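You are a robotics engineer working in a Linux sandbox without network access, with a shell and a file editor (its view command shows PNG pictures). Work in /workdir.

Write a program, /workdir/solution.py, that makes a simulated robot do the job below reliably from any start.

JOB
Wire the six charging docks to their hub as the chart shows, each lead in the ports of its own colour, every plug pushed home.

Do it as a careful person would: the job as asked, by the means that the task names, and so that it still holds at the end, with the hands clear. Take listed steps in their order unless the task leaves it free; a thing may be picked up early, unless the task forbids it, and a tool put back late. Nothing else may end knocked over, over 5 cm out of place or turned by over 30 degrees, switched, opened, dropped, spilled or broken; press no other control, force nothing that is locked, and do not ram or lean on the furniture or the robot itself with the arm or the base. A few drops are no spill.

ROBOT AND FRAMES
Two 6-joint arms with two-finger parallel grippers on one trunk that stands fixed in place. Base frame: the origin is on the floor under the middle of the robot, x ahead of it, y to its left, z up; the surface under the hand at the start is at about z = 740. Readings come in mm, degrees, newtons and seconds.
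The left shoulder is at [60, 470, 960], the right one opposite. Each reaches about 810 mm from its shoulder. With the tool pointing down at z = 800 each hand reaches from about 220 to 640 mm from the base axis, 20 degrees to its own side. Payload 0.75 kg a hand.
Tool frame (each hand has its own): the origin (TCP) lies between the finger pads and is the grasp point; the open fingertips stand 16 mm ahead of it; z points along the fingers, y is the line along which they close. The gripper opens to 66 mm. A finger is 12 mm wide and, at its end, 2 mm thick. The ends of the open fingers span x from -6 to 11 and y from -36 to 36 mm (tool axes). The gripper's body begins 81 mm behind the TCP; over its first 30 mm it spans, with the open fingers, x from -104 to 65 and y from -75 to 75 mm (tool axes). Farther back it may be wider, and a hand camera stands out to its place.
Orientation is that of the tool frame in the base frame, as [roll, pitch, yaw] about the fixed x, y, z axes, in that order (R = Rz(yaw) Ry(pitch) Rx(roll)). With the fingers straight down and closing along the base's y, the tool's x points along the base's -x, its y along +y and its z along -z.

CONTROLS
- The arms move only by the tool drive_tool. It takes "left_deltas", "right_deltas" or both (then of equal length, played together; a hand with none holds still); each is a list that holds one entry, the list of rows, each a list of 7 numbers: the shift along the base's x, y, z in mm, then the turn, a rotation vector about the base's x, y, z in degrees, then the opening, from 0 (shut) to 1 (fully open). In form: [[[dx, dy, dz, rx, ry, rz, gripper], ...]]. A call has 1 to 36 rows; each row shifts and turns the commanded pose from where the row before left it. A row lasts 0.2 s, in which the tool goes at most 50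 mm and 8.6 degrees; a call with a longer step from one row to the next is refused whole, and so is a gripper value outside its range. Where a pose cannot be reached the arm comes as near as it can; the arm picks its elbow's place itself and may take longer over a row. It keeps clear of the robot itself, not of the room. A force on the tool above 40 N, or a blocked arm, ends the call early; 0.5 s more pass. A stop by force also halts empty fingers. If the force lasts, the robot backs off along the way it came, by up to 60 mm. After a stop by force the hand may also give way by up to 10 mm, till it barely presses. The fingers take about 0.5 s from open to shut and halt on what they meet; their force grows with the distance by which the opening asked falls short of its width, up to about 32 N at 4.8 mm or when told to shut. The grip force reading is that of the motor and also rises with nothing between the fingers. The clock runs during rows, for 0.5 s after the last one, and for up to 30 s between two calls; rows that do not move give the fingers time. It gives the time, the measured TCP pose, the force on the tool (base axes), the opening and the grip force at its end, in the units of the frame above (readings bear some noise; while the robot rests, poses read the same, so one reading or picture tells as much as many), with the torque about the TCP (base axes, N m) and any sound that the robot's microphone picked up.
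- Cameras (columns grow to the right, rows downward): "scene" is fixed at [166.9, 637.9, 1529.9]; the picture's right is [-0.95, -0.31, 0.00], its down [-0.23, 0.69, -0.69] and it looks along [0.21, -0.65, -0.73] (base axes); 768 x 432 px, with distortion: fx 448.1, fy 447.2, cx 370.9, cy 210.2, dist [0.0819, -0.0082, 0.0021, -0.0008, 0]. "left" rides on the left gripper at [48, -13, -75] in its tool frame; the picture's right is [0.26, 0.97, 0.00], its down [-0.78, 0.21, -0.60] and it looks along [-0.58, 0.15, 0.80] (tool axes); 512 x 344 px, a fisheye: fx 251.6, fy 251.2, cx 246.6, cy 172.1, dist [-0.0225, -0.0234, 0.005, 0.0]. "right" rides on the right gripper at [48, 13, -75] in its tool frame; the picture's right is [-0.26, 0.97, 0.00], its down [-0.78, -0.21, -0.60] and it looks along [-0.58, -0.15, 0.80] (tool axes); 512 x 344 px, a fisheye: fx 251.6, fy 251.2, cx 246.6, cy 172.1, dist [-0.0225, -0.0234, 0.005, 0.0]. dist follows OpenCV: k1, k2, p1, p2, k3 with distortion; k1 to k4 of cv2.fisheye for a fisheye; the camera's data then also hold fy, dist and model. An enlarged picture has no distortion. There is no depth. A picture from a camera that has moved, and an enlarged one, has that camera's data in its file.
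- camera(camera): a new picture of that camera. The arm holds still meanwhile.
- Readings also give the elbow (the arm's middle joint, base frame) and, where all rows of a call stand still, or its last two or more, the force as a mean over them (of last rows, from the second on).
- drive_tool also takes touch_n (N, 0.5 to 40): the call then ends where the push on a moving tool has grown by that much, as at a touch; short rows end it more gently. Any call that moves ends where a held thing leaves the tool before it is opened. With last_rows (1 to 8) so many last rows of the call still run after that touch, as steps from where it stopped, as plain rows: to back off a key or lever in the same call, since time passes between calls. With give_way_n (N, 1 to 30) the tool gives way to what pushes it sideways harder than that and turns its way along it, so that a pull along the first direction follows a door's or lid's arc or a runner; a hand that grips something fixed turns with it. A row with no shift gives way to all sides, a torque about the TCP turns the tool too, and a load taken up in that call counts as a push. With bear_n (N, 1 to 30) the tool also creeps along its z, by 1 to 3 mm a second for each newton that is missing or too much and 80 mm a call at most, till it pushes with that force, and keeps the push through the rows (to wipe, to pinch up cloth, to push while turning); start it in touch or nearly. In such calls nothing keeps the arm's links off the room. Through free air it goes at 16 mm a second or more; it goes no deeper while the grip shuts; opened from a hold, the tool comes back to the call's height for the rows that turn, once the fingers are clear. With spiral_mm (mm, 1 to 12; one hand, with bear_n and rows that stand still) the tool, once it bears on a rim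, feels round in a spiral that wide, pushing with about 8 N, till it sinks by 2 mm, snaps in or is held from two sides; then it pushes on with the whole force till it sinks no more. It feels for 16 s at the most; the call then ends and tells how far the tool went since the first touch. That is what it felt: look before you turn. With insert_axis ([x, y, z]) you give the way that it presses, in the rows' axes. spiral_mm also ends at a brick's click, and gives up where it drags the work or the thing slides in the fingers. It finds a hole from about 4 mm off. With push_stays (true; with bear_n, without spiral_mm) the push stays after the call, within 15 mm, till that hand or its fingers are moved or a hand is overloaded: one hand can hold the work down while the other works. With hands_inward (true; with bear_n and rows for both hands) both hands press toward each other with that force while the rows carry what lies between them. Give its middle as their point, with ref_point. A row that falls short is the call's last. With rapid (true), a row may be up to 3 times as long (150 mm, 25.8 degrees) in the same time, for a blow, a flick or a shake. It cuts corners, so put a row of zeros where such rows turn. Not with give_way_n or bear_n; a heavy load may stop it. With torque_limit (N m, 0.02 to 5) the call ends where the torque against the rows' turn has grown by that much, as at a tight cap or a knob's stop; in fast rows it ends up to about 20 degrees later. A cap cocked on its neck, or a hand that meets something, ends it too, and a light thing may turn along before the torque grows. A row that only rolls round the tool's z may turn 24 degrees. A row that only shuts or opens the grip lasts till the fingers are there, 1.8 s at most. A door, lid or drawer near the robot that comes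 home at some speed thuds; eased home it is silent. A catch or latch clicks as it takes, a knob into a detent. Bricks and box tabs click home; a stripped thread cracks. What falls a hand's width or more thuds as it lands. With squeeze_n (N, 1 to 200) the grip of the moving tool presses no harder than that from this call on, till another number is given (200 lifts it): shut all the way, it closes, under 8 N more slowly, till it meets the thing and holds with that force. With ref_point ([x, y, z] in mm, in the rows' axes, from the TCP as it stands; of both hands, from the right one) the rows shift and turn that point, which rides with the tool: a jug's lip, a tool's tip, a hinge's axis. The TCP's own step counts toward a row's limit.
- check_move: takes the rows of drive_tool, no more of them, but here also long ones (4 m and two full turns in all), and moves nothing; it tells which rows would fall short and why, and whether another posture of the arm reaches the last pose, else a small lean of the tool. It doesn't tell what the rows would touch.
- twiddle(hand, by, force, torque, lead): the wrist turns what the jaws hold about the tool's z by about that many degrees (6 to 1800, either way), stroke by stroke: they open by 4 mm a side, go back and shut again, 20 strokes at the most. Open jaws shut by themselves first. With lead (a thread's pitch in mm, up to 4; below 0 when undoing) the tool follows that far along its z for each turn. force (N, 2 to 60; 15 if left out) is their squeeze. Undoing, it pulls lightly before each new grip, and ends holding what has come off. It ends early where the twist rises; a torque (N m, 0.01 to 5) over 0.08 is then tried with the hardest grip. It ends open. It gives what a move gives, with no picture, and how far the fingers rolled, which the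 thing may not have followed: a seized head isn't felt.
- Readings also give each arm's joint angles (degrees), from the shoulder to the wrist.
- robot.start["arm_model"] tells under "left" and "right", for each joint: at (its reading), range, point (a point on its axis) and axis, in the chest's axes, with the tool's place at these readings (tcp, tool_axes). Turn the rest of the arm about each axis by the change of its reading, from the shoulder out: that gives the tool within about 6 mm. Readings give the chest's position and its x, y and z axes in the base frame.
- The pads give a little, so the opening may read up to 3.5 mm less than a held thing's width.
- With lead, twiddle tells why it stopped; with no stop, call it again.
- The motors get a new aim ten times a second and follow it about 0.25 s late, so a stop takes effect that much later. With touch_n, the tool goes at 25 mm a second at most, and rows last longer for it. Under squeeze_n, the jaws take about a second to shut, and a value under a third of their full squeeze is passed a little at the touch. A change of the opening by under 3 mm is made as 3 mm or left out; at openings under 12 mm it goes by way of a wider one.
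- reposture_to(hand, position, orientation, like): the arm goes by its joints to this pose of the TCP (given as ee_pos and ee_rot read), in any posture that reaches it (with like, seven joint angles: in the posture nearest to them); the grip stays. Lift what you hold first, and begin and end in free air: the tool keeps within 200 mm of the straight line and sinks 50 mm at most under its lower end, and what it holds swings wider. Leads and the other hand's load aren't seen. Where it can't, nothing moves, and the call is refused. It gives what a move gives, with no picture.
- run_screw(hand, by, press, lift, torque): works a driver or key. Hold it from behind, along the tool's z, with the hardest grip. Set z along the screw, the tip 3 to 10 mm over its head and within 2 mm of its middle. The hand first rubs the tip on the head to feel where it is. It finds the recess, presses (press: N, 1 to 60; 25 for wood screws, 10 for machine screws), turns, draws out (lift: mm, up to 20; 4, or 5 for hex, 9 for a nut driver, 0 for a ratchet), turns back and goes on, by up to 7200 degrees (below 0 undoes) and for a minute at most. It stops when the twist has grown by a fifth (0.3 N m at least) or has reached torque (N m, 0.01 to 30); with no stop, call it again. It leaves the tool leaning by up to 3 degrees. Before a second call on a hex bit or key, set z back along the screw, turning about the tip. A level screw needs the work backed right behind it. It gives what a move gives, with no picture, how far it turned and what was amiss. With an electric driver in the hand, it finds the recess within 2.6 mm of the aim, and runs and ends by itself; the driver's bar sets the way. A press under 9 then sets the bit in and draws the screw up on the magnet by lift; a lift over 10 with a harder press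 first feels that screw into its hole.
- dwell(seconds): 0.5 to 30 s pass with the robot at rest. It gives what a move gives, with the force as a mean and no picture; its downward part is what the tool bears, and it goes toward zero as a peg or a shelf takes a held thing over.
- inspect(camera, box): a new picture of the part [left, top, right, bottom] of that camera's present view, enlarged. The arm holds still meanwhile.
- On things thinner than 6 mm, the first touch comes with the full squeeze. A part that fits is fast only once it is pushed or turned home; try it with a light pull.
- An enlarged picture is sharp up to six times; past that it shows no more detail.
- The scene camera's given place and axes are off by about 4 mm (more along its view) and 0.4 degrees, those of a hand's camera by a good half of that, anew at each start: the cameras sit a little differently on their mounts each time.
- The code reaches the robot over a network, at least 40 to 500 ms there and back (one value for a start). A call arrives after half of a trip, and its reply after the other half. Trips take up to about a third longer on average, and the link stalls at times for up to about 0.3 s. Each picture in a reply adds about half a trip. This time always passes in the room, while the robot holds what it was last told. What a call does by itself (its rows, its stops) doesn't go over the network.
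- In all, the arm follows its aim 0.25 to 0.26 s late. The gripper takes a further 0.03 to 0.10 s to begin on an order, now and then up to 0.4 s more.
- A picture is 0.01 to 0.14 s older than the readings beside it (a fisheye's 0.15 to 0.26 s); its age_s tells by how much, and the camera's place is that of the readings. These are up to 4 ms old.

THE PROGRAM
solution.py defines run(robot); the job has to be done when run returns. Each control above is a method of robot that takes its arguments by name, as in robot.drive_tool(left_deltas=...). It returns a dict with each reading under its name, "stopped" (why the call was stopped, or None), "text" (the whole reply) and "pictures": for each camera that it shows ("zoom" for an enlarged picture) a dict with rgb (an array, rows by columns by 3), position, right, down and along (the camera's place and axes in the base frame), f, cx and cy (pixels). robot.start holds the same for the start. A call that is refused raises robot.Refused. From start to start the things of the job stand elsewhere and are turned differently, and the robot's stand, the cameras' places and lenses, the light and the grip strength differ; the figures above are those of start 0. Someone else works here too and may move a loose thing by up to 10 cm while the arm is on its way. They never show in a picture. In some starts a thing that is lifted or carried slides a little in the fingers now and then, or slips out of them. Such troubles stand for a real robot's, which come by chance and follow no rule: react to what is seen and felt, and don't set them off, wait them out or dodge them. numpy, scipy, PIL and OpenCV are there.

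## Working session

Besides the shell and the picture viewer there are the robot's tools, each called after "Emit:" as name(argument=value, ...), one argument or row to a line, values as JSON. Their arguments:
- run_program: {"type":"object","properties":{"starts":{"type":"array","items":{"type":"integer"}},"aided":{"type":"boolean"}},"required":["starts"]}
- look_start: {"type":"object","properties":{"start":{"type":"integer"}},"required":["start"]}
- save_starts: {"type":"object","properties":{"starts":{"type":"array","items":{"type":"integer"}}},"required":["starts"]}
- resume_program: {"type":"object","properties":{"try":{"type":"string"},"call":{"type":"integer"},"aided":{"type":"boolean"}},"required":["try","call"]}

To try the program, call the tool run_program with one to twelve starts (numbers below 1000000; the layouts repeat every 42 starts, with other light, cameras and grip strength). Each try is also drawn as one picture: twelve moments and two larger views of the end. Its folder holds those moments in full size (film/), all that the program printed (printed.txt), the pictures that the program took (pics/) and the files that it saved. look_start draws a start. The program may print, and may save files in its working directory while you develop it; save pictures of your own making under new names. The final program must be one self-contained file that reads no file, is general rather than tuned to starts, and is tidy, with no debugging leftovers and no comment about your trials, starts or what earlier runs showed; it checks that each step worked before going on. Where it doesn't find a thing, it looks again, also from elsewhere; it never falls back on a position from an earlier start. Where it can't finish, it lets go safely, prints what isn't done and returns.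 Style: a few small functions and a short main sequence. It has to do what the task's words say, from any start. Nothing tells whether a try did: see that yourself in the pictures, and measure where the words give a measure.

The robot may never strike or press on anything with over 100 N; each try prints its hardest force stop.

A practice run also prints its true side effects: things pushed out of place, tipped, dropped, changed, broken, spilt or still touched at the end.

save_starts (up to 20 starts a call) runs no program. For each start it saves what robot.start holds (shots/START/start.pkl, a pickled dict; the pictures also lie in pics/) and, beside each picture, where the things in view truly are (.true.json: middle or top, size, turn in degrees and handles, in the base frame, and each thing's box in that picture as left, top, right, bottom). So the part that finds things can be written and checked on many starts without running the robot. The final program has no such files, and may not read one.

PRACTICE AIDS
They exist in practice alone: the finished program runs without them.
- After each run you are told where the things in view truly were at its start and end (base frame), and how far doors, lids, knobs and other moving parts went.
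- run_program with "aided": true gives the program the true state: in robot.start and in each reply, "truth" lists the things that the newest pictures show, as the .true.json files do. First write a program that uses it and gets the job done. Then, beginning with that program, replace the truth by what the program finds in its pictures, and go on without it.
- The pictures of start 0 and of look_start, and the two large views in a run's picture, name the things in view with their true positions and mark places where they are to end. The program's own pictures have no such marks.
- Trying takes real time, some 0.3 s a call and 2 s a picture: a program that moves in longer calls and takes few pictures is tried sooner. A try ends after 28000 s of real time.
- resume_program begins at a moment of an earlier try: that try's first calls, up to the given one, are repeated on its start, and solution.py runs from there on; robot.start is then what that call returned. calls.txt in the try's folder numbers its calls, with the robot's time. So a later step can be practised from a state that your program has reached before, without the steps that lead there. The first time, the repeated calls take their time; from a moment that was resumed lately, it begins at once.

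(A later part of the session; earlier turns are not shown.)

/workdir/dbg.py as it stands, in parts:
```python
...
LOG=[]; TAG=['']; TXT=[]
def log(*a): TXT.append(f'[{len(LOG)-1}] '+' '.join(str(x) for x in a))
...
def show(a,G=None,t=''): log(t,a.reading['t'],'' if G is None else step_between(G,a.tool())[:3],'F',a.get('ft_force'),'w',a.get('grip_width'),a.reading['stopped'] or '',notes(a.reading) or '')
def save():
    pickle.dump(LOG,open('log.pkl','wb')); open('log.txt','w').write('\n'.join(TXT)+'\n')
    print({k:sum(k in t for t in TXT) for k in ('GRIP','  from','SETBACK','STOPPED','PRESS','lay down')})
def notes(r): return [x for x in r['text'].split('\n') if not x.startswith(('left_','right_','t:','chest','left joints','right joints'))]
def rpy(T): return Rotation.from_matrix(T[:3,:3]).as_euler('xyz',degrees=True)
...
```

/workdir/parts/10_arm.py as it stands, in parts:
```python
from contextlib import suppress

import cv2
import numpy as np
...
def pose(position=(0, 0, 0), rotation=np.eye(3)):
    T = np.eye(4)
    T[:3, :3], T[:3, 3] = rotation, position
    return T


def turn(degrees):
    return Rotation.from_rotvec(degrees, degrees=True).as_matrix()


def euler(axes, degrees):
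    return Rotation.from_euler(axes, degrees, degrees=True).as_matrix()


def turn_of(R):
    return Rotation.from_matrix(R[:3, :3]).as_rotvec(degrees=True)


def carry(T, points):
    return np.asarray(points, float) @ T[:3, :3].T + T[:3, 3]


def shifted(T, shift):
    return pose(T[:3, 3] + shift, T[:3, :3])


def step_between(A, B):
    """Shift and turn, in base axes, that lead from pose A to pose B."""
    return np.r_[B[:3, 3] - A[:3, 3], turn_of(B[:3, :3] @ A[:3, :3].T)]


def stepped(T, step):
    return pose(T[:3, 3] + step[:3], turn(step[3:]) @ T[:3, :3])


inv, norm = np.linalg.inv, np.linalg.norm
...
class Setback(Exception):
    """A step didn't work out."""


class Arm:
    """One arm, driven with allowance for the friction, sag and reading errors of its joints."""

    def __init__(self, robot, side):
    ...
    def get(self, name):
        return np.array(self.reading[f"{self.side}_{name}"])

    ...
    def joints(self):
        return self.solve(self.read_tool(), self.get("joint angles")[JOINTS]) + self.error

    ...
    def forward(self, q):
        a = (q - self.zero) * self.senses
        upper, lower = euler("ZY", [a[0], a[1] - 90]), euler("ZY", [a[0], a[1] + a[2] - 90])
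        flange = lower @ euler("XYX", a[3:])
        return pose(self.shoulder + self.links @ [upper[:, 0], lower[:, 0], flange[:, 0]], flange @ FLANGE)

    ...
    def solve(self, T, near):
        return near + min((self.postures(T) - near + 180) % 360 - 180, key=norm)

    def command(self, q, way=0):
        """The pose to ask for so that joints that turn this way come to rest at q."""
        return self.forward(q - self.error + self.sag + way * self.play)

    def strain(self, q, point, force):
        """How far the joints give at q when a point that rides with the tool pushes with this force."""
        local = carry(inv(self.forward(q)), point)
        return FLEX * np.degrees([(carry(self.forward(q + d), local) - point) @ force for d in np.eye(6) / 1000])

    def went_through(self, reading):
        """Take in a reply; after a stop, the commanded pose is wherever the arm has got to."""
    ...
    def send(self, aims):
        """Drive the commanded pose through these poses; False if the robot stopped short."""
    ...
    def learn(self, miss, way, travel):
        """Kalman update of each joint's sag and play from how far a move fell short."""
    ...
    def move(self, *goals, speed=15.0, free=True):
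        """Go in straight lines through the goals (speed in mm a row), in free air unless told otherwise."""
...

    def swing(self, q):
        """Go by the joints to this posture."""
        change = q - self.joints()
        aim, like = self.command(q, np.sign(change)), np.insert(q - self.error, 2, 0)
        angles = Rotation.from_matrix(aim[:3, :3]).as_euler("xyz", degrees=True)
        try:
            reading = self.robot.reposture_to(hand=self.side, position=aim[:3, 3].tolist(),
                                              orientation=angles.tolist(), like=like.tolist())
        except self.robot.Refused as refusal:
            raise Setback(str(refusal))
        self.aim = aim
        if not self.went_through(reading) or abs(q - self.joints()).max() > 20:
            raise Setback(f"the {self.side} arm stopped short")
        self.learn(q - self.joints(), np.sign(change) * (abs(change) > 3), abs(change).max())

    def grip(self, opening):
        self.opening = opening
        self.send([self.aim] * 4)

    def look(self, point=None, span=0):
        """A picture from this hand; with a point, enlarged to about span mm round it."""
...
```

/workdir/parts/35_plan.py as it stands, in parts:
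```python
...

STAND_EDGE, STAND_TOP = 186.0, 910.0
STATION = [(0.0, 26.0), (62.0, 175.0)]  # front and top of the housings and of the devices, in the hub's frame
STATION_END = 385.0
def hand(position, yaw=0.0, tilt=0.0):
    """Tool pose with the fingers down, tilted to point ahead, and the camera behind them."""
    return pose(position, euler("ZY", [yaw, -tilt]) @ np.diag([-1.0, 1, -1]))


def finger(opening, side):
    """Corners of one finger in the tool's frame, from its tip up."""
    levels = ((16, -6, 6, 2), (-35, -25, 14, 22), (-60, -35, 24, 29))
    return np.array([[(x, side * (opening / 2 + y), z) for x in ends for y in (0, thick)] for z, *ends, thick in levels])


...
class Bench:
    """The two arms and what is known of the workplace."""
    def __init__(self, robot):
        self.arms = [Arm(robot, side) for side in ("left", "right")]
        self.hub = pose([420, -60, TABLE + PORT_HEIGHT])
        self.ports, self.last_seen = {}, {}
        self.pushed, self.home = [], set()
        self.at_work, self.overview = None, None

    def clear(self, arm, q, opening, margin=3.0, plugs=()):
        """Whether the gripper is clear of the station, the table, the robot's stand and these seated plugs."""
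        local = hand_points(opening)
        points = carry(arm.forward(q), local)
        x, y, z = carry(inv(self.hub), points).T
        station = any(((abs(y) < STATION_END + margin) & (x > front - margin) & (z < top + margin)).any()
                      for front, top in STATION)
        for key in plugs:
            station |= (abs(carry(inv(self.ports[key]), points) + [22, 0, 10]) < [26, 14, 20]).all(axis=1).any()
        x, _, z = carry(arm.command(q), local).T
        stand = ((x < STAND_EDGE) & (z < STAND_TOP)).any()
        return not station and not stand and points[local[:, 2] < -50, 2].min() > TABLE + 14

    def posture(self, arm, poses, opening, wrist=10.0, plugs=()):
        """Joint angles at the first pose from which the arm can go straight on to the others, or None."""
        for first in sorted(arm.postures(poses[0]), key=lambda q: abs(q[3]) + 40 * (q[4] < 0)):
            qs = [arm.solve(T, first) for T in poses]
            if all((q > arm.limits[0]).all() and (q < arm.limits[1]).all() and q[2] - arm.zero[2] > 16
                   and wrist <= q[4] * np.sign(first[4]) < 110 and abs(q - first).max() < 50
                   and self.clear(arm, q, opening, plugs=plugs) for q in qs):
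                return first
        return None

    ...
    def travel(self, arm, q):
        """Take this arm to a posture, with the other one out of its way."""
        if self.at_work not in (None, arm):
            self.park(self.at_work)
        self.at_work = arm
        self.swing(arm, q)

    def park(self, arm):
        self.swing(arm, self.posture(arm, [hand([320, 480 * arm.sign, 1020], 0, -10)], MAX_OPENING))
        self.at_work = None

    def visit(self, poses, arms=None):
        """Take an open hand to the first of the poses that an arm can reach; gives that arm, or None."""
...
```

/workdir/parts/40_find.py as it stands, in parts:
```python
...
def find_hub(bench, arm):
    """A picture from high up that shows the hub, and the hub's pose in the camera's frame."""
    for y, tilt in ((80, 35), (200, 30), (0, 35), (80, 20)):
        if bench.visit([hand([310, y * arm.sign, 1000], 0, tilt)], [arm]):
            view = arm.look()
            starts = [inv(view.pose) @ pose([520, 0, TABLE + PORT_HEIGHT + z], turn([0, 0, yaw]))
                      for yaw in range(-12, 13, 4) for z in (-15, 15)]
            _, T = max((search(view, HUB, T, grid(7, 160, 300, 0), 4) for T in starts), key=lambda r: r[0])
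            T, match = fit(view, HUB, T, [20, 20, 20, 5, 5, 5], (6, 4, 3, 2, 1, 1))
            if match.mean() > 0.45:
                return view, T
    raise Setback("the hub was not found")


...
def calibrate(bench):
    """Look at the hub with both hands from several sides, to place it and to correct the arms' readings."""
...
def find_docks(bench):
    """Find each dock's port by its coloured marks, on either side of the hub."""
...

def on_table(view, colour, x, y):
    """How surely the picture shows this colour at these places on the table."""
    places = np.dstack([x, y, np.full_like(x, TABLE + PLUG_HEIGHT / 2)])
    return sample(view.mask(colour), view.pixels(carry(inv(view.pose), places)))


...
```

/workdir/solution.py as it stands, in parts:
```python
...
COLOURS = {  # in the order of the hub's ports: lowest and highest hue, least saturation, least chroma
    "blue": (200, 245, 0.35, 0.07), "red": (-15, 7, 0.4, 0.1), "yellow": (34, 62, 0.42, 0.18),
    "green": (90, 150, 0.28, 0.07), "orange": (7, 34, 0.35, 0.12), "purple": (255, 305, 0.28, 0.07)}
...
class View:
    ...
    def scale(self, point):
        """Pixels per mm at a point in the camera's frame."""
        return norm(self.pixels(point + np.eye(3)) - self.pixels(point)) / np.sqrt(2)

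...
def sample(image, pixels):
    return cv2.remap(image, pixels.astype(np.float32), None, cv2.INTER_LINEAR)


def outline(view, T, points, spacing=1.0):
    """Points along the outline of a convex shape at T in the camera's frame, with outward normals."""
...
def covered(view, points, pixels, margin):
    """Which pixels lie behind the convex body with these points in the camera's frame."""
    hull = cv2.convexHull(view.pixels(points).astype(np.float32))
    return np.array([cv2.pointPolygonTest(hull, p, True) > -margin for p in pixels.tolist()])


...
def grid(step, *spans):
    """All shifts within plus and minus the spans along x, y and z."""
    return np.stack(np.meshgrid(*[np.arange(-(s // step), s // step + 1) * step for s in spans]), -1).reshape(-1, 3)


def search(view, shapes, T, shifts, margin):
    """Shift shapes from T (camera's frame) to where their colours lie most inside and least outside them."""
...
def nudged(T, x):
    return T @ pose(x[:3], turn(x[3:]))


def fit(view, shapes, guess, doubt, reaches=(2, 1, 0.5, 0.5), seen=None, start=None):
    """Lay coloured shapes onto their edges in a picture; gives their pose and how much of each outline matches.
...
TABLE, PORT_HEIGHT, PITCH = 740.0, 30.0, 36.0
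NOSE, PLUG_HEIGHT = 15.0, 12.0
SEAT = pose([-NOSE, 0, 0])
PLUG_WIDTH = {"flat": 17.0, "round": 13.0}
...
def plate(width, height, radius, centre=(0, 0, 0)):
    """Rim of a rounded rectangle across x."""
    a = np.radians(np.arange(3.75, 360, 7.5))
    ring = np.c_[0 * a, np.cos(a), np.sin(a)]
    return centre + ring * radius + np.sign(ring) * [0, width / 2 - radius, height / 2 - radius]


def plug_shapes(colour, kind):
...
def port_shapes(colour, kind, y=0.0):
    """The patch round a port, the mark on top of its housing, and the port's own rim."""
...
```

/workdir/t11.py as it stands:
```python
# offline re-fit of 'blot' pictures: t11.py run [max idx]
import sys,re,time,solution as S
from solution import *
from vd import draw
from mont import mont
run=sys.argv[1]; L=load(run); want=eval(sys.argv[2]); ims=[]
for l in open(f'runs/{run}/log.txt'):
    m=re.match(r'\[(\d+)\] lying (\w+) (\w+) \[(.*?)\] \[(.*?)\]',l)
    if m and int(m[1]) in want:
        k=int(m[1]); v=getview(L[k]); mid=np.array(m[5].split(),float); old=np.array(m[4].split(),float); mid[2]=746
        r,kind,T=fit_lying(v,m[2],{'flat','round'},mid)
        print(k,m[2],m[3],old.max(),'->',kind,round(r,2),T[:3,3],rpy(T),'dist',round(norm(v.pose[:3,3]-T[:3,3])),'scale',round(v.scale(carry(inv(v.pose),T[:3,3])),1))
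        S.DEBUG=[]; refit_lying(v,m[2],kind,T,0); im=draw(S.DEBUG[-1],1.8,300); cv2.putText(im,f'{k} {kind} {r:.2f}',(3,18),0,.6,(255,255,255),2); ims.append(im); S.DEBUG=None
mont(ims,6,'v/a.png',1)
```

```bash
cd /workdir && python3 - <<'E'
import re
def sub(p,old,new):
    s=open(p).read(); assert s.count(old)==1,(p,old,s.count(old)); open(p,'w').write(s.replace(old,new))
def between(p,a,b,new):
    s=open(p).read(); i=s.index(a); j=s.index(b,i) if b else len(s); open(p,'w').write(s[:i]+new+s[j:])
A='parts/10_arm.py'
sub(A,"from contextlib import suppress\n","from contextlib import suppress\nfrom typing import NamedTuple\n")
between(A,"    def swing(self, q):","    def grip(",'''    def swing(self, q):
        """Go by the joints to this posture."""
        start = self.joints()
        way = np.sign(q - start)
        aim, like = self.command(q, way), np.insert(q - self.error, 2, 0)
        angles = Rotation.from_matrix(aim[:3, :3]).as_euler("xyz", degrees=True)
        try:
            reading = self.robot.reposture_to(hand=self.side, position=aim[:3, 3].tolist(),
                                              orientation=angles.tolist(), like=like.tolist())
            self.aim = aim
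            went = self.went_through(reading)
        except self.robot.Refused:
            log("REFUSED", start, q)  # DBG
            steps = np.linspace(start, q, int(abs(q - start).max() / 4) + 2)[1:]
            went = self.send([self.command(p, way) for p in steps] + [aim] * 3)
        if not went or abs(q - self.joints()).max() > 20:
            raise Setback(f"the {self.side} arm stopped short")
        self.learn(q - self.joints(), way * (abs(q - start) > 3), abs(q - start).max())

''')
sub(A,'''    """A step didn't work out."""
''','''    """A step didn't work out."""


class Lost(Setback):
    """A thing can't be found anywhere."""
''')
P='parts/35_plan.py'
sub(P,"STAND_EDGE, STAND_TOP = 186.0, 910.0","STAND_EDGE, STAND_TOP = 176.0, 910.0")
sub(P,'''        self.ports, self.last_seen = {}, {}
        self.pushed, self.home = [], set()
''','''        self.ports, self.last_seen = {}, {}    # by (colour, kind) of plug
        self.tries, self.pushed = [], []       # where plugs were reached for; which were pushed at their ports
        self.latched, self.home = set(), {}    # which were heard to snap in; the gaps of those seen home
''')
sub(P,'''        points = carry(arm.forward(q), local)
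''','''        points, body = carry(arm.forward(q), local), local[:, 2] < -50
''')
sub(P,'''        x, _, z = carry(arm.command(q), local).T
        stand = ((x < STAND_EDGE) & (z < STAND_TOP)).any()
        return not station and not stand and points[local[:, 2] < -50, 2].min() > TABLE + 14''','''        x, _, z = np.minimum(carry(arm.command(q), local), points + 6).T
        stand = ((x < STAND_EDGE + 14 * body) & (z < STAND_TOP)).any()
        return not station and not stand and points[body, 2].min() > TABLE + 14''')
sub(P,"q[2] - arm.zero[2] > 16\n","16 < q[2] - arm.zero[2] < 166\n")
F='parts/40_find.py'
sub(F,'Setback("the hub was not found")','Lost("the hub was not found")')
between(F,"def on_table(",None,'''def on_table(view, mask, x, y):
    """The values of a picture's mask at these places on the table."""
    places = np.dstack([x, y, np.full_like(x, TABLE + PLUG_HEIGHT / 2)])
    return sample(mask, view.pixels(carry(inv(view.pose), places)))


def other_leads(view, colour):
    return sum(view.mask(other) for other in COLOURS if other != colour)


def clutter(view, mask, plug, xs, ys):
    """How much of an area, given in a plug's frame, a mask takes up."""
    x, y, _ = carry(plug, np.dstack(np.meshgrid(xs, ys, [0]))).T
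    return on_table(view, mask, x, y).mean()


def at_height(view, point, z):
    """The point at height z on the line of sight through this one."""
    eye = view.pose[:3, 3]
    return eye + (point - eye) * (z - eye[2]) / (point[2] - eye[2])


def blots(bench, colour):
    """Places on the free table where the overview shows this colour thicker than a cord."""
    view, (x, y) = bench.overview, np.meshgrid(np.arange(150, 780, 1.5), np.arange(-850, 850, 1.5))
    own, others = [(on_table(view, mask, x, y) > 0.5).astype(np.uint8)
                   for mask in (view.mask(colour), other_leads(view, colour))]
    own |= others & cv2.morphologyEx(own, cv2.MORPH_CLOSE, np.ones((5, 5)))
    count, _, stats, middles = cv2.connectedComponentsWithStats(
        (cv2.distanceTransform(own, cv2.DIST_L2, 5) > 3).astype(np.uint8))
    places = [np.r_[middles[i] * 1.5 + [150, -850], TABLE + PLUG_HEIGHT / 2]
              for i in range(1, count) if 3 < stats[i, cv2.CC_STAT_AREA] < 600]
    return [p for p in places for x, y, _ in [carry(inv(bench.hub), p)] if x < (-5 if abs(y) < STATION_END else 150)]


def free_outline(view, T, points, owner):
    """The parts of a plug's outline where body, sleeve and cord don't run into each other."""
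    pixels, margin = view.pixels(carry(T, points)), 0.3 * view.scale(T[:3, 3])
    body = np.r_[points[owner == 0], plate(8, 8, 4, (-NOSE, 0, 0))]
    tail = np.r_[points[owner == 1], plate(4, 4, 2, (-NOSE - 13, 0, 0))]
    end = (points[:, 0] < -NOSE - 9.9) & (abs(points[:, 1]) < 1.8)
    return ~np.where(owner == 0, covered(view, carry(T, tail), pixels, margin),
                     covered(view, carry(T, body), pixels, margin) | end)


def likeness(view, shapes, T):
    """How well a plug's colour ends at its outline, where no other lead lies over it."""
    colour = shapes[0][0]
    (body, body_out), (sleeve, sleeve_out) = [outline(view, T, points) for _, points, _ in shapes]
    points, owner = np.r_[body, sleeve], np.repeat([0, 1], [len(body), len(sleeve)])
    pixels = view.pixels(carry(T, points))[None]
    out = np.r_[body_out, sleeve_out] * max(0.9 * view.scale(T[:3, 3]), 2)
    ends = (sample(view.mask(colour), pixels - out) - sample(view.mask(colour), pixels + out))[0]
    free = free_outline(view, T, points, owner) * (1 + owner)
    bare = free * (sample(other_leads(view, colour), pixels - out)[0] < 0.3)
    return (ends * bare).sum() / max(bare.sum(), 0.7 * free.sum())


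def refit_lying(view, colour, kind, plug, reach):
    """Match and pose of a plug that lies within reach mm of this pose."""
    shapes = plug_shapes(colour, kind)
    _, T = search(view, shapes, inv(view.pose) @ plug, grid(2, reach, reach, 0) @ plug[:3, :3], 1.5)
    T, _ = fit(view, shapes, T, [3, 3, 3, 12, 5, 5], (3, 2, 1, 1, 0.5), free_outline)
    return likeness(view, shapes, T), view.pose @ T


def fit_lying(view, colour, kinds, middle):
    """Match, kind and pose of a plug that lies on the table about here."""
    results = []
    for kind, roll in [("round", 0), *[("flat", roll) for roll in (0, 30, -30, 90)]]:
        if kind in kinds and not (roll and max(r[0] for r in results) > 0.85):
            shapes, shifts = plug_shapes(colour, kind), grid(2, 12, 12, 0) @ turn([roll, 0, 0])
            starts = [pose(middle + [0, 0, 2.5 * bool(roll)], euler("ZX", [yaw, roll])) for yaw in range(0, 360, 12)]
            _, T = max((search(view, shapes, inv(view.pose) @ T, shifts, 1.5) for T in starts), key=lambda r: r[0])
            for half_turn in (np.eye(4), pose(rotation=euler("XZX", [-roll, 180, roll]))):
                match, plug = refit_lying(view, colour, kind, view.pose @ T @ half_turn, 8)
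                results.append((match - 0.1 * bool(roll), kind, plug))
    best = max(results, key=lambda r: r[0])
    log("lying", colour, best[1], np.array([m for m, k, _ in results]), best[2][:3, 3], rpy(best[2]))  # DBG
    return best


def look_down(bench, spot, height=270.0):
    """Take an overview of the table from as nearly above this spot as a hand can get."""
    shifts = sorted(((back, aside) for back in (-30, 20, 80, 150, 220, 300) for aside in range(-180, 181, 60)),
                    key=lambda s: np.hypot(s[0] - 20, s[1]))
    eyes = [hand([spot[0] - back, spot[1] + aside, TABLE + height], 0, np.degrees(np.arctan2(back, height)) - 18)
            for back, aside in shifts]
    if bench.visit([eye @ pose([-48, 0, 75]) for eye in eyes]):
        TAG[0] = "wide"  # DBG
        bench.overview = bench.at_work.look()


def examine(bench, colour, kinds, middle):
    """Look closely, from above, at a blot; gives the match, kind and pose of the plug there, and the picture."""
    if norm(middle[:2] - bench.overview.pose[:2, 3] - [20, 0]) > 90:
        look_down(bench, middle)
        middle = min(blots(bench, colour) + [middle], key=lambda m: norm(m - middle) or 40)
    TAG[0] = "blot"  # DBG
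    view = bench.at_work.look(middle, 90)
    return *fit_lying(view, colour, kinds, middle), view


def mate_of(key):
    return key[0], "round" if key[1] == "flat" else "flat"


def find_plug(bench, key):
    """Pose of a loose plug and a close picture of it; the table is searched from where it was last seen outward."""
    (colour, kind), port, mate = key, bench.ports[key], mate_of(key)
    guess = bench.last_seen.get(key, carry(port, [-140, 0.3 * (port[1, 3] - bench.hub[1, 3]), 0]))
    taken = carry(bench.ports[mate], [-NOSE, 0, 0]) if mate in bench.pushed else np.zeros(3)
    spots = [(x, y) for y in range(-640, 641, 160) for x in (270, 470)]
    tried, doubtful = [], []
    for spot in [guess, *sorted(spots, key=lambda s: norm(guess[:2] - s))]:
        look_down(bench, spot)
        found = [m for m in blots(bench, colour) if norm(at_height(bench.overview, m, taken[2]) - taken) > 24]
        for middle in sorted(found, key=lambda m: norm(m - guess)):
            if sum(norm(middle - m) < 25 for m in tried) < 3:
                tried.append(middle)
                match, seen, plug, view = examine(bench, colour, [kind] if mate in bench.home else PLUG_WIDTH, middle)
                if match > 0.45 and abs(plug[2, 3] - TABLE - 8) < 10:
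                    bench.last_seen[colour, seen] = plug[:3, 3]
                    if seen == kind:
                        if match > 0.68 or any(norm(plug[:3, 3] - p[:3, 3]) < 5 and plug[:3, 0] @ p[:3, 0] > 0.97
                                               for p in doubtful):
                            return plug, view
                        doubtful.append(plug)
    raise Lost("it was not found")
''')
E
cat > parts/50_work.py <<'E'


# ---------------------------------------------------------------- taking a plug and laying it down

HOVER = 55.0
NEAR_STAND = 240.0
TILTS = (25, 30, 20, 35, 40, 45)
ROLLS = {"flat": (0,), "round": (0, -15, 15, -22, 22)}  # about the port's axis, to keep the wrist bent
HOLDS = (-1, -5, -9, 3, -20, 8, -33)  # places along a plug to take it by; with the first four it can be plugged in


class Grip(NamedTuple):
    """How the hand stands to a lying plug: three angles, the place along it, and the fingertips' height."""
    tilt: float
    lean: float = 0
    twist: float = 0
    along: float = HOLDS[0]
    rise: float = 0

    def tool(self, opening=28.0):
        """The tool's pose in the plug's frame."""
        R = euler("ZX", [self.twist, self.lean]) @ hand((0, 0, 0), 0, self.tilt)[:3, :3]
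        tips = np.r_[finger(opening, 1)[0], finger(opening, -1)[0]] - [0, 0, 12]
        return pose([self.along, 0, self.rise - PLUG_HEIGHT / 2 - (tips @ R[2]).min()], R) @ pose([0, 0, -12])


def raised(T, height=HOVER):
    return shifted(T, [0, 0, height])


def levelled(plug):
    """The frame in which a plug is gripped: level, and half a plug's height above the table."""
    return pose([*plug[:2, 3], TABLE + PLUG_HEIGHT / 2], turn([0, 0, np.degrees(np.arctan2(plug[1, 0], plug[0, 0]))]))


def roll_of(plug):
    """How far a plug is rolled off its broad side."""
    return (np.degrees(np.arctan2(plug[2, 1], plug[2, 2])) + 90) % 180 - 90


def seated(port, roll):
    return port @ SEAT @ pose(rotation=turn([roll, 0, 0]))


def way_in(bench, key, roll, tool):
    """Tool poses for plugging in: beside the port's axis, on it, home, and lifted off."""
    port = bench.ports[key]
    aside = 32 * np.sign(bench.ports.get(mate_of(key), bench.hub)[1, 3] - port[1, 3])
    return [seated(port @ pose(shift), roll) @ tool for shift in ([-55, aside, 18], [-38, 0, 0], [0, 0, 0], [-10, 0, 55])]


def entries(bench, key):
    """Arms, tilts and rolls with which a plug can be put into its port, the best first."""
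    def rolls(arm, tilt):
        return (roll for roll in ROLLS[key[1]]
                if bench.posture(arm, way_in(bench, key, roll, Grip(tilt).tool()), 20, 13) is not None)

    found = [(arm, tilt, next(rolls(arm, tilt), None)) for tilt in TILTS for arm in bench.arms]
    found = [entry for entry in found if entry[2] is not None]
    if not found:
        raise Lost("no hand reaches its port")
    return found


def reach_down(bench, arm, goal, plugs=()):
    """The posture above a tool pose on the table, or None if the arm can't get down there."""
    return bench.posture(arm, [raised(goal), goal], 30, plugs=plugs)


def choose_hold(key, plug, view, tries):
    """The place along a plug with the least beside it, and a height that keeps the fingertips off what is there."""
    sides = np.outer([1, -1], PLUG_WIDTH[key[1]] / 2 + np.arange(-2, 8))
    crowded = np.array([clutter(view, other_leads(view, key[0]), plug, x + np.arange(-9, 10), sides)
                        + clutter(view, view.mask(key[0]), plug, x + np.arange(-9, 10), sides[:, 6:]) / 2 for x in HOLDS])
    worth = 0.006 * np.arange(len(HOLDS)) ** 2 + 0.1 * np.array([tries.count(x) for x in HOLDS])
    best = np.argmin(crowded + worth)
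    log("crowded", crowded, HOLDS[best])  # DBG
    return HOLDS[best], 3.5 * (crowded[best] > 0.04 and abs(HOLDS[best]) < NOSE)


def choose_grip(bench, key, plug, view, tries):
    """Arm, posture and grip to take a plug with, and the roll to plug it in at (None if the grip won't do for that).

    Each earlier try at this place leads to another choice.
    """
    level, roll = levelled(plug), roll_of(plug) * (key[1] == "flat")
    along, rise = choose_hold(key, level, view, tries)
    usual = np.clip((roll + 45) % 90 - 45, -24, 24) * 0.8 * (abs(roll) > 6)
    direct = entries(bench, key) if abs(roll) < 45 and along in HOLDS[:4] else []
    options = [(arm, Grip(tilt, usual + lean, 0, along, rise), turned) for steep in (False, True)
               for leans in ((0,), (6, -6), (12, -12), (17, -17))
               for arm, tilt, turned in direct if (tilt > direct[0][1] + 6) == steep for lean in leans]
    others = [Grip(tilt, lean, twist + back, along, rise) for tilt in (20, 10, 0, 32) for back in (0, 180)
              for lean in (0, 8, -8, 15, -15, 22, -22) for twist in (0, 15, -15, 30, -30)]
    others.sort(key=lambda g: abs(g.tilt - 20) / 4 + abs(g.lean) + abs((g.twist + 90) % 180 - 90) * 0.7 + g.twist / 60)
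    options += [(arm, grip, None) for grip in others for arm in bench.arms]
    fits = ((arm, reach_down(bench, arm, level @ grip.tool(), bench.home), grip, turned) for arm, grip, turned in options)
    return next(islice((choice for choice in fits if choice[1] is not None), len(tries), None), None)


def pick(arm, key, plug, grip):
    """Take a plug off the table from above it; gives its expected pose in the hand camera's frame."""
    side, depth = np.median(arm.pad_sides or [0]), np.median(arm.pad_depths or [0])
    opening = PLUG_WIDTH[key[1]] + (10 if arm.pad_sides else 18) + 12 * abs(np.sin(np.radians(grip.twist)))
    tool, arm.opening = grip.tool(opening) @ pose([0, -side, 0]), 50
    arm.move(raised(levelled(plug) @ tool, 32))
    TAG[0] = "hover"  # DBG
    view = arm.look(plug[:3, 3], 75)
    match, seen = refit_lying(view, *key, plug, 12)
    log("hover", round(match, 2), step_between(plug, seen))  # DBG
    if match < 0.45 or seen[:3, 0] @ plug[:3, 0] < 0.96:
        raise Setback("it doesn't lie as it was seen")
    above = (seen[2, 3] - TABLE - PLUG_HEIGHT / 2) / 2
    seen[:3, 3] = at_height(view, seen[:3, 3], seen[2, 3] - above)
    goal, arm.opening = raised(levelled(seen) @ tool, above), opening
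    arm.move(raised(goal, 15), speed=4)
    arm.move(raised(goal, depth - (0 if grip.rise else 1.5 if arm.pad_depths else 4)), speed=5, free=False)
    show(arm, goal, "down")  # DBG
    if abs(grip.lean) < 10 and not grip.rise:
        arm.pad_depths.append(min(arm.tool()[2, 3] - goal[2, 3], depth + 3))
    arm.grip(0)
    show(arm, goal, "shut")  # DBG
    held = inv(arm.tool()) @ raised(seen, depth)
    if not holds(arm) or arm.get("grip_width") > PLUG_WIDTH[key[1]] + (1 if grip.rise else 4.5):
        arm.grip(opening)
        raise Setback("the fingers missed it or caught something else")
    arm.move(shifted(goal, [0, 0, 12] - 15 * levelled(plug)[:3, 0]), raised(goal), speed=10)
    return inv(arm.mount) @ pose([held[0, 3], side, held[2, 3]], inv(Grip(grip.tilt).tool())[:3, :3])


def holds(arm):
    return arm.opening == 0 and arm.get("grip_width") > 0.9


def lay_down(bench, arm, key, grip, tip=False):
    """Lay the held plug on a bare spot from which it can be plugged in; with tip, so that it falls flat."""
    port, direct, leads = bench.ports[key], entries(bench, key)[:3], other_leads(bench.overview, key[0])
    anchor = bench.ports[mate_of(key)] if mate_of(key) in bench.home else None

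    def cost(place):
        crowded = clutter(bench.overview, leads, place, np.arange(-30, 27, 3), np.arange(-22, 23, 3))
        taut = 0 if anchor is None else max(norm(place[:3, 3] - anchor[:3, 3]) - 300, 0)
        return norm(place[:3, 3] - port[:3, 3]) + 2000 * crowded + 40 * abs(place[1, 0]) + 10 * taut

    places = [port @ pose([ahead, aside, PLUG_HEIGHT / 2 - PORT_HEIGHT], turn([0, 0, yaw]))
              for yaw in (0, 45, -45, 90, -90) for ahead in range(-85, -215, -30) for aside in range(-180, 181, 30)]
    places = sorted((place for place in places if place[0, 3] > NEAR_STAND + 30), key=cost)
    tools = [grip._replace(lean=lean, twist=180 * (grip.twist > 90)).tool(18) for lean in ((40, -40) if tip else (0,))]
    for strict in (True, False):
        for place in places:
            if strict and all(reach_down(bench, a, place @ Grip(t).tool(), bench.home) is None for a, t, _ in direct):
                continue
            for tool in tools:
                q = reach_down(bench, arm, place @ tool, bench.home)
                if q is not None:
                    log("lay down", carry(inv(port), place[:3, 3]), rpy(place), strict, tip)  # DBG
                    bench.travel(arm, q)
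                    bench.last_seen[key] = place[:3, 3]
                    return release(arm, place @ tool)
    raise Setback("there is no place to lay it down")


def release(arm, goal):
    """Lower the hand to the goal, let go and rise again."""
    arm.move(raised(goal, np.median(arm.pad_depths or [0]) + 2), speed=8, free=False)
    arm.grip(30)
    arm.move(raised(goal), speed=10)


def rake(bench, key, plug):
    """With the fingertips, draw a plug that can't be taken where it lies toward the middle of the free table."""
    (x, y, _), way = plug[:3, 3], np.sign((STAND_EDGE + bench.hub[0, 3]) / 2 - plug[0, 3])
    for beyond in (20, 16, 12, 8, 4, 0, -4):
        corner = [x - way * beyond, y, TABLE + 4 + 0.4 * max(12 - beyond, 0)]
        start = hand(corner, 0, -32 * way) @ pose([6 * way, 0, -16])
        end = shifted(start, [way * (60 + beyond), 0, 0])
        for arm in sorted(bench.arms, key=lambda arm: -arm.sign * y):
            q = bench.posture(arm, [raised(end), raised(start, 25), start, end], 14, 0, bench.home)
            if q is not None:
                log("RAKE", key, arm.side, beyond, plug[:3, 3])  # DBG
                bench.travel(arm, q)
                bench.last_seen[key], arm.opening = plug[:3, 3] + [70 * way, 0, 0], 14
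                arm.move(raised(start, 25), speed=10)
                arm.move(start, speed=5, free=False)
                show(arm, start, "rake")  # DBG
                return arm.move(end, raised(end), speed=7, free=False)
    raise Setback("no hand can get at it where it lies")


# ---------------------------------------------------------------- plugging in

OFFSETS = ((0, 0), (0, 0), (0, 1.3), (0, -1.3), (1, 0), (-1, 0))  # mm aside and up, from try to try
PUSHES = ((0, 0), (8, 0), (6, 0), (5, 0), (4, 0), (2, 1.5), (2, -1.5), (2, 1), (2, -1))  # N more, and mm up
FLUSH = 0.8


def between_fingers(view, T, points, owner):
    """The parts of a held plug's outline that the fingers neither hide nor shade."""
    return free_outline(view, T, points, owner) & ~((abs(points[:, 1]) > 4) & (abs(points[:, 0]) < 12))


def measure_held(arm, key, expected):
    """Pose of the held plug in the hand camera's frame."""
    if not holds(arm):
        raise Setback("it is not in the fingers")
    flat, wider = key[1] == "flat", arm.get("grip_width") - PLUG_WIDTH[key[1]] + 1.1
    TAG[0] = "held"  # DBG
    view, shapes = arm.look(carry(arm.tool() @ arm.mount @ expected, [-3, 0, 0]), 60), plug_shapes(*key)
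    roll, results = 45 * (wider > 2.5 and not flat), []
    for pitch in (0, -10, 10, -22, 22):
        start, guess = [expected @ pose(rotation=euler("YX", [p, roll])) for p in (pitch, 0)]
        shifts = grid(1, 6, 2 if arm.pad_sides else 6, 3) @ turn([roll, 0, 0])
        T, match = fit(view, shapes, guess, [3, 3, 3, 2 if flat else 10, 8, 1 + roll / 8], seen=between_fingers,
                       start=search(view, shapes, start, shifts, 1.2)[1])
        results.append((match.mean(), T))
        if match.mean() > 0.85:
            break
    match, T = max(results, key=lambda r: r[0])
    log("held", np.array([m for m, _ in results]), step_between(np.eye(4), inv(expected) @ T), arm.get("grip_width"))  # DBG
    LOG[-1].update(H=T, H0=expected, key=key)  # DBG
    if match < 0.45 or not -1.8 < wider < (1.8 if flat else 5.5):
        raise Setback("it doesn't sit well in the fingers")
    arm.pad_sides.append((arm.mount @ T)[1, 3])
    return T if flat else nudged(T, [0, 0, 0, turn_of(inv(T) @ expected)[0], 0, 0])


def measure_port(view, key, port, seen=None):
    """Match and pose of a port that is expected about here."""
    shapes = port_shapes(*key)
    _, T = search(view, shapes, inv(view.pose) @ port, grid(1, 6, 7, 5), 1.2)
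    T, match = fit(view, shapes, T, [4, 4, 4, 0.6, 0.6, 0.6], seen=seen)
    log("port", step_between(port, view.pose @ T)[:3], match)  # DBG
    LOG[-1].update(T=T, key=key)  # DBG
    return np.sort(match)[1:].mean(), pose((view.pose @ T)[:3, 3], port[:3, :3])


def push(bench, arm, key, port, seat):
    """Push the held plug along the port's axis, harder and harder and at last with a wiggle; True once it is in."""
    axis, up = port[:3, 0], port[:3, 2]

    def depth():
        return (arm.tool()[:3, 3] - seat[:3, 3]) @ axis

    def bear(force, lift=0):
        goal = shifted(seat, axis * np.clip(depth() + 2, -7, 1) + up * lift)
        q = arm.solve(goal, arm.joints())
        way = np.sign(q - arm.solve(shifted(goal, -5 * axis - 4 * lift * up), q))
        step = step_between(arm.aim, arm.command(q + arm.strain(q, port[:3, 3], force * axis), way))
        went = arm.send([stepped(arm.aim, step * min(k / 3, 1)) for k in range(1, 6)])
        log("  push", force, lift, step_between(seat, arm.tool())[:3], arm.get("ft_force"), notes(arm.reading) or "")  # DBG
        return went

    bench.pushed.append(key)
    force, snapped = 0, False
    for more, lift in PUSHES:
        force += more * (norm(arm.get("ft_force")) < 32)
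        went = bear(force, lift)
        snapped = "snap" in arm.reading["text"]
        if snapped or not went:
            break
    if snapped and went:
        bench.latched.add(key)
        bear(min(force, 21))
    arm.move(arm.tool(), free=False)
    return snapped or depth() > -4.5


def let_go(arm, key, port):
    arm.grip(PLUG_WIDTH[key[1]] + 11)
    arm.move(shifted(arm.tool(), port[:3, :3] @ [-10, 0, HOVER]), speed=8)


def insert(bench, arm, key, expected, roll):
    """Put the held plug into its port and let go of it; a miss is drawn back and tried a little aside."""
    port, half = bench.ports[key], PLUG_WIDTH[key[1]] / 2

    def past_fingers(view, T, points, owner):
        _, y, z = (points @ turn([roll, 0, 0])).T
        return (abs(y * arm.sign - 5.5) < half + 5) & (z > -12.5)

    def way(held):
        poses = way_in(bench, key, roll, inv(arm.mount @ held))
        q = bench.posture(arm, poses, 20, 5)
        if q is None:
            raise Setback("the port is out of reach as the plug sits in the fingers")
        return q, *poses[:2]

    bench.travel(arm, way(expected)[0])
    for dy, dz in OFFSETS:
        held = measure_held(arm, key, expected)
        _, aside, ahead = way(held)
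        arm.move(ahead, speed=8)
        TAG[0] = "port"  # DBG
        match, seen = measure_port(arm.look(carry(port, [0, 0, 3]), 80), key, port, past_fingers)
        if match > 0.4:
            seat = seated(seen @ pose([0, dy, dz]), roll) @ inv(arm.mount @ held)
            arm.move(shifted(seat, -24 * port[:3, 0]), speed=5)
            arm.move(shifted(seat, -14 * port[:3, 0]), speed=3)
            log("  from", step_between(seat, arm.tool()))  # DBG
            if push(bench, arm, key, seen, seat):
                return let_go(arm, key, port)
        arm.move(ahead, aside, speed=6)
    raise Setback("it doesn't go in")


def look_at_port(bench, key):
    """Look down on a port; gives its pose and the gap between it and its plug (None if the port is empty)."""
    port, shapes = bench.ports[key], plug_shapes(*key)
    arm, tilt, roll = entries(bench, key)[0]
    bench.visit([way_in(bench, key, roll, Grip(tilt).tool())[3]], [arm])
    TAG[0] = "check"  # DBG
    view = arm.look(carry(port, [-12, 0, 5]), 95)
    match, seen = measure_port(view, key, port)
    port = seen if match > 0.25 else port
    seat = inv(view.pose) @ seated(port, roll)
    score, plug = search(view, shapes, seat @ pose([-3, 0, 0]), grid(0.5, 5, 1.5, 0), 1.0)
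    plug, sure = fit(view, shapes, seat, [5, 1, 0.3, 1 if key[1] == "flat" else 15, 1, 3], seen=free_outline, start=plug)
    log("home?", round(score, 2), step_between(np.eye(4), inv(seat) @ plug), sure)  # DBG
    return port, -(inv(seat) @ plug)[0, 3] if score > 0.2 else None


def press_home(bench, key, port, gap):
    """Take hold of a plug that stands off its port, and push it home."""
    arm, tilt, roll = entries(bench, key)[0]
    seat = seated(port, roll) @ Grip(tilt, along=-3).tool() @ pose([0, -np.median(arm.pad_sides or [0]), 0])
    start, arm.opening = shifted(seat, -gap * port[:3, 0]), PLUG_WIDTH[key[1]] + 11
    arm.move(start @ pose([0, 0, -22]), speed=8)
    arm.move(start, speed=5, free=False)
    arm.grip(0)
    log("PRESS", key, arm.get("grip_width"))  # DBG
    try:
        push(bench, arm, key, port, seat)
    finally:
        let_go(arm, key, port)


# ---------------------------------------------------------------- the job


def fetch(bench, key):
    """Take a loose plug and plug it in, or else bring it to where it can be taken better."""
    plug, view = find_plug(bench, key)
    tries = [along for place, along in bench.tries if norm(place - plug[:3, 3]) < 12]
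    awkward = len(tries) % 4 == 3 or (plug[0, 3] < NEAR_STAND and len(tries) < 2)
    choice = None if awkward else choose_grip(bench, key, plug, view, tries)
    bench.tries.append((plug[:3, 3], choice and choice[2].along))
    if choice is None:
        return rake(bench, key, plug)
    arm, q, grip, roll = choice
    log("GRIP", key, arm.side, np.array(grip), roll, arm.reading["t"])  # DBG
    bench.travel(arm, q)
    try:
        held = pick(arm, key, plug, grip)
        if roll is not None:
            insert(bench, arm, key, held, roll)
    finally:
        if holds(arm):
            lay_down(bench, arm, key, grip, key[1] == "flat" and 9 < arm.get("grip_width") < 13)


def recover(bench):
    """After a setback, set down whatever the working hand still holds, and raise it."""
    arm = bench.at_work
    with suppress(Setback):
        if arm and holds(arm):
            arm.move(raised(arm.tool(), TABLE + 20 - arm.tool()[2, 3]), speed=6, free=False)
    with suppress(Setback):
        if arm and arm.tool()[2, 3] < TABLE + HOVER:
            arm.grip(max(arm.opening, 24))
            arm.move(raised(arm.tool(), TABLE + HOVER + 15 - arm.tool()[2, 3]), speed=10)


def connect(bench, key):
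    """Bring one plug home from wherever it is, and see that it is.

    A plug is home if it lies flush, or if it has snapped in and a further push doesn't move it.
    """
    allowed = max(bench.home.pop(key, 0) + 0.6, FLUSH)
    for _ in range(12):
        try:
            port, gap = look_at_port(bench, key) if key in bench.pushed else (None, None)
            if gap is None:
                bench.latched.discard(key)
                allowed = FLUSH
                fetch(bench, key)
            elif gap > (allowed if key in bench.latched else 0.3):
                press_home(bench, key, port, gap)
                allowed = 2.0
            else:
                bench.home[key] = gap
                return
        except Setback as setback:
            log("SETBACK", setback)  # DBG
            recover(bench)
            if isinstance(setback, Lost):
                return


def nearest_first(bench):
    """The leads' colours, those next to the ports first, so that no cord is drawn over a loose plug."""
    for colour in COLOURS:
        with suppress(Setback):
            find_plug(bench, (colour, "flat"))
    return sorted(COLOURS, key=lambda colour: -bench.last_seen.get((colour, "flat"), [0])[0])


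def run(robot):
    bench = Bench(robot)
    try:
        for arm in bench.arms:
            bench.park(arm)
        calibrate(bench)
        find_docks(bench)
        LOG[0].update(hub=bench.hub, ports=bench.ports)  # DBG
        keys = [(colour, kind) for colour in nearest_first(bench) for kind in PLUG_WIDTH if (colour, kind) in bench.ports]
        for _ in range(4):
            pushes = len(bench.pushed)
            for key in keys:
                connect(bench, key)
                log("RESULT", key, key in bench.home)  # DBG
            log("PASS")  # DBG
            if len(bench.pushed) == pushes:
                break
            keys.sort(key=lambda key: (key in bench.home, bench.ports[key][1, 3]))
        bench.park(bench.at_work)
    except Setback as setback:
        print("Stopped:", setback)
        recover(bench)
    finally:  # DBG
        save()  # DBG
    missing = [f"{colour} {kind}" for colour in COLOURS for kind in PLUG_WIDTH if (colour, kind) not in bench.home]
    print("Not plugged in: " + ", ".join(missing) if missing else "All twelve plugs are home.")
E
sed -i 's/^from typing import NamedTuple/from itertools import islice\nfrom typing import NamedTuple/' parts/10_arm.py
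sed -i "s/'PRESS','lay down')/'PRESS','lay down','RAKE','REFUSED','snap')/; s/not x.startswith(('left_'/not x.startswith(('stops so far','left_'/" dbg.py
./build.sh dbg.py && python3 -m pyflakes solution.py 2>&1 | head; python3 t11.py 017_start10 "[21,22,30,33,39,41,44,55,56,58,60,80,104,111,114,165,171,173,227,235,282,288,417,426]"
```

```text
python3.13: No module named pyflakes
21 blue round 0.84 -> round 0.97 [215.5  134.55 745.87] [ 6.47  2.34 89.3 ] dist 440 scale 3.7
22 blue flat 0.89 -> flat 1.0 [ 207.67 -207.86  744.46] [  0.06   1.55 -91.75] dist 357 scale 4.7
30 orange round 0.46 -> round 0.81 [ 277.42 -557.65  746.19] [  9.72   1.15 -98.8 ] dist 541 scale 2.9
33 orange round 0.38 -> round 0.87 [ 276.82 -551.27  746.74] [ 13.     0.86 -99.07] dist 522 scale 1.4
39 orange round 0.28 -> round 0.38 [ 734.16 -552.89  746.37] [ -2.84   0.07 -72.29] dist 586 scale 3.3
41 orange round 0.39 -> round 0.91 [ 277.56 -555.15  747.01] [  1.82   0.3  -98.78] dist 412 scale 3.1
44 orange round 0.22 -> round 0.45 [ 760.31 -704.7   746.06] [ -2.31  -0.49 -73.51] dist 603 scale 3.4
55 purple flat 0.55 -> flat 0.96 [ 273.3  -187.9   746.02] [ 5.23  0.71 85.1 ] dist 353 scale 4.6
56 purple flat 0.47 -> round 0.98 [ 238.5  -528.86  745.5 ] [ -5.3    0.16 -96.44] dist 421 scale 3.9
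58 purple round 0.52 -> round 0.71 [ 238.38 -527.85  746.18] [  0.18   1.95 -96.51] dist 400 scale 1.9
60 purple flat 0.49 -> flat 0.97 [ 272.75 -189.54  744.1 ] [ 4.58  0.1  83.58] dist 342 scale 5.1
80 purple flat 0.76 -> flat 0.98 [ 273.21 -189.27  742.81] [ 3.42  3.82 83.95] dist 347 scale 5.0
104 orange flat 0.33 -> round 0.81 [ 277.19 -550.99  745.61] [  7.79   0.84 -97.17] dist 520 scale 1.4
111 orange flat 0.25 -> flat 0.45 [ 356.83 -224.84  746.44] [   1.25    1.57 -111.29] dist 396 scale 4.4
114 orange round 0.56 -> round 0.9 [ 277.56 -555.07  747.33] [ -0.62   1.51 -98.74] dist 410 scale 3.0
165 orange flat 0.62 -> flat 0.91 [ 356.72 -217.7   745.03] [-1.28 -0.41 68.5 ] dist 389 scale 3.5
171 green round 0.33 -> round 0.98 [ 337.1  -431.41  743.81] [  2.7   -0.64 -82.04] dist 344 scale 5.2
173 green round 0.58 -> round 0.86 [ 336.5  -431.57  745.09] [  1.81   0.55 -82.01] dist 367 scale 5.3
227 orange round 0.24 -> round 0.92 [ 285.84 -469.37  747.05] [  0.39   0.2  -88.2 ] dist 383 scale 4.9
235 orange round 0.58 -> round 0.85 [ 285.45 -468.64  747.55] [ -1.31   1.12 -88.32] dist 472 scale 3.5
282 orange round 0.2 -> round 0.93 [ 334.63 -431.68  746.79] [  0.61   2.66 -34.32] dist 449 scale 3.9
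288 orange round 0.62 -> round 0.79 [ 333.32 -431.12  745.35] [  1.99   3.82 -35.45] dist 429 scale 1.9
417 purple round 0.88 -> round 0.98 [ 365.9  -311.66  746.82] [ 3.66 -0.78  6.21] dist 336 scale 5.0
426 purple round 0.91 -> round 0.96 [ 357.15 -319.23  749.67] [11.65 -0.54 40.67] dist 333 scale 4.9
```

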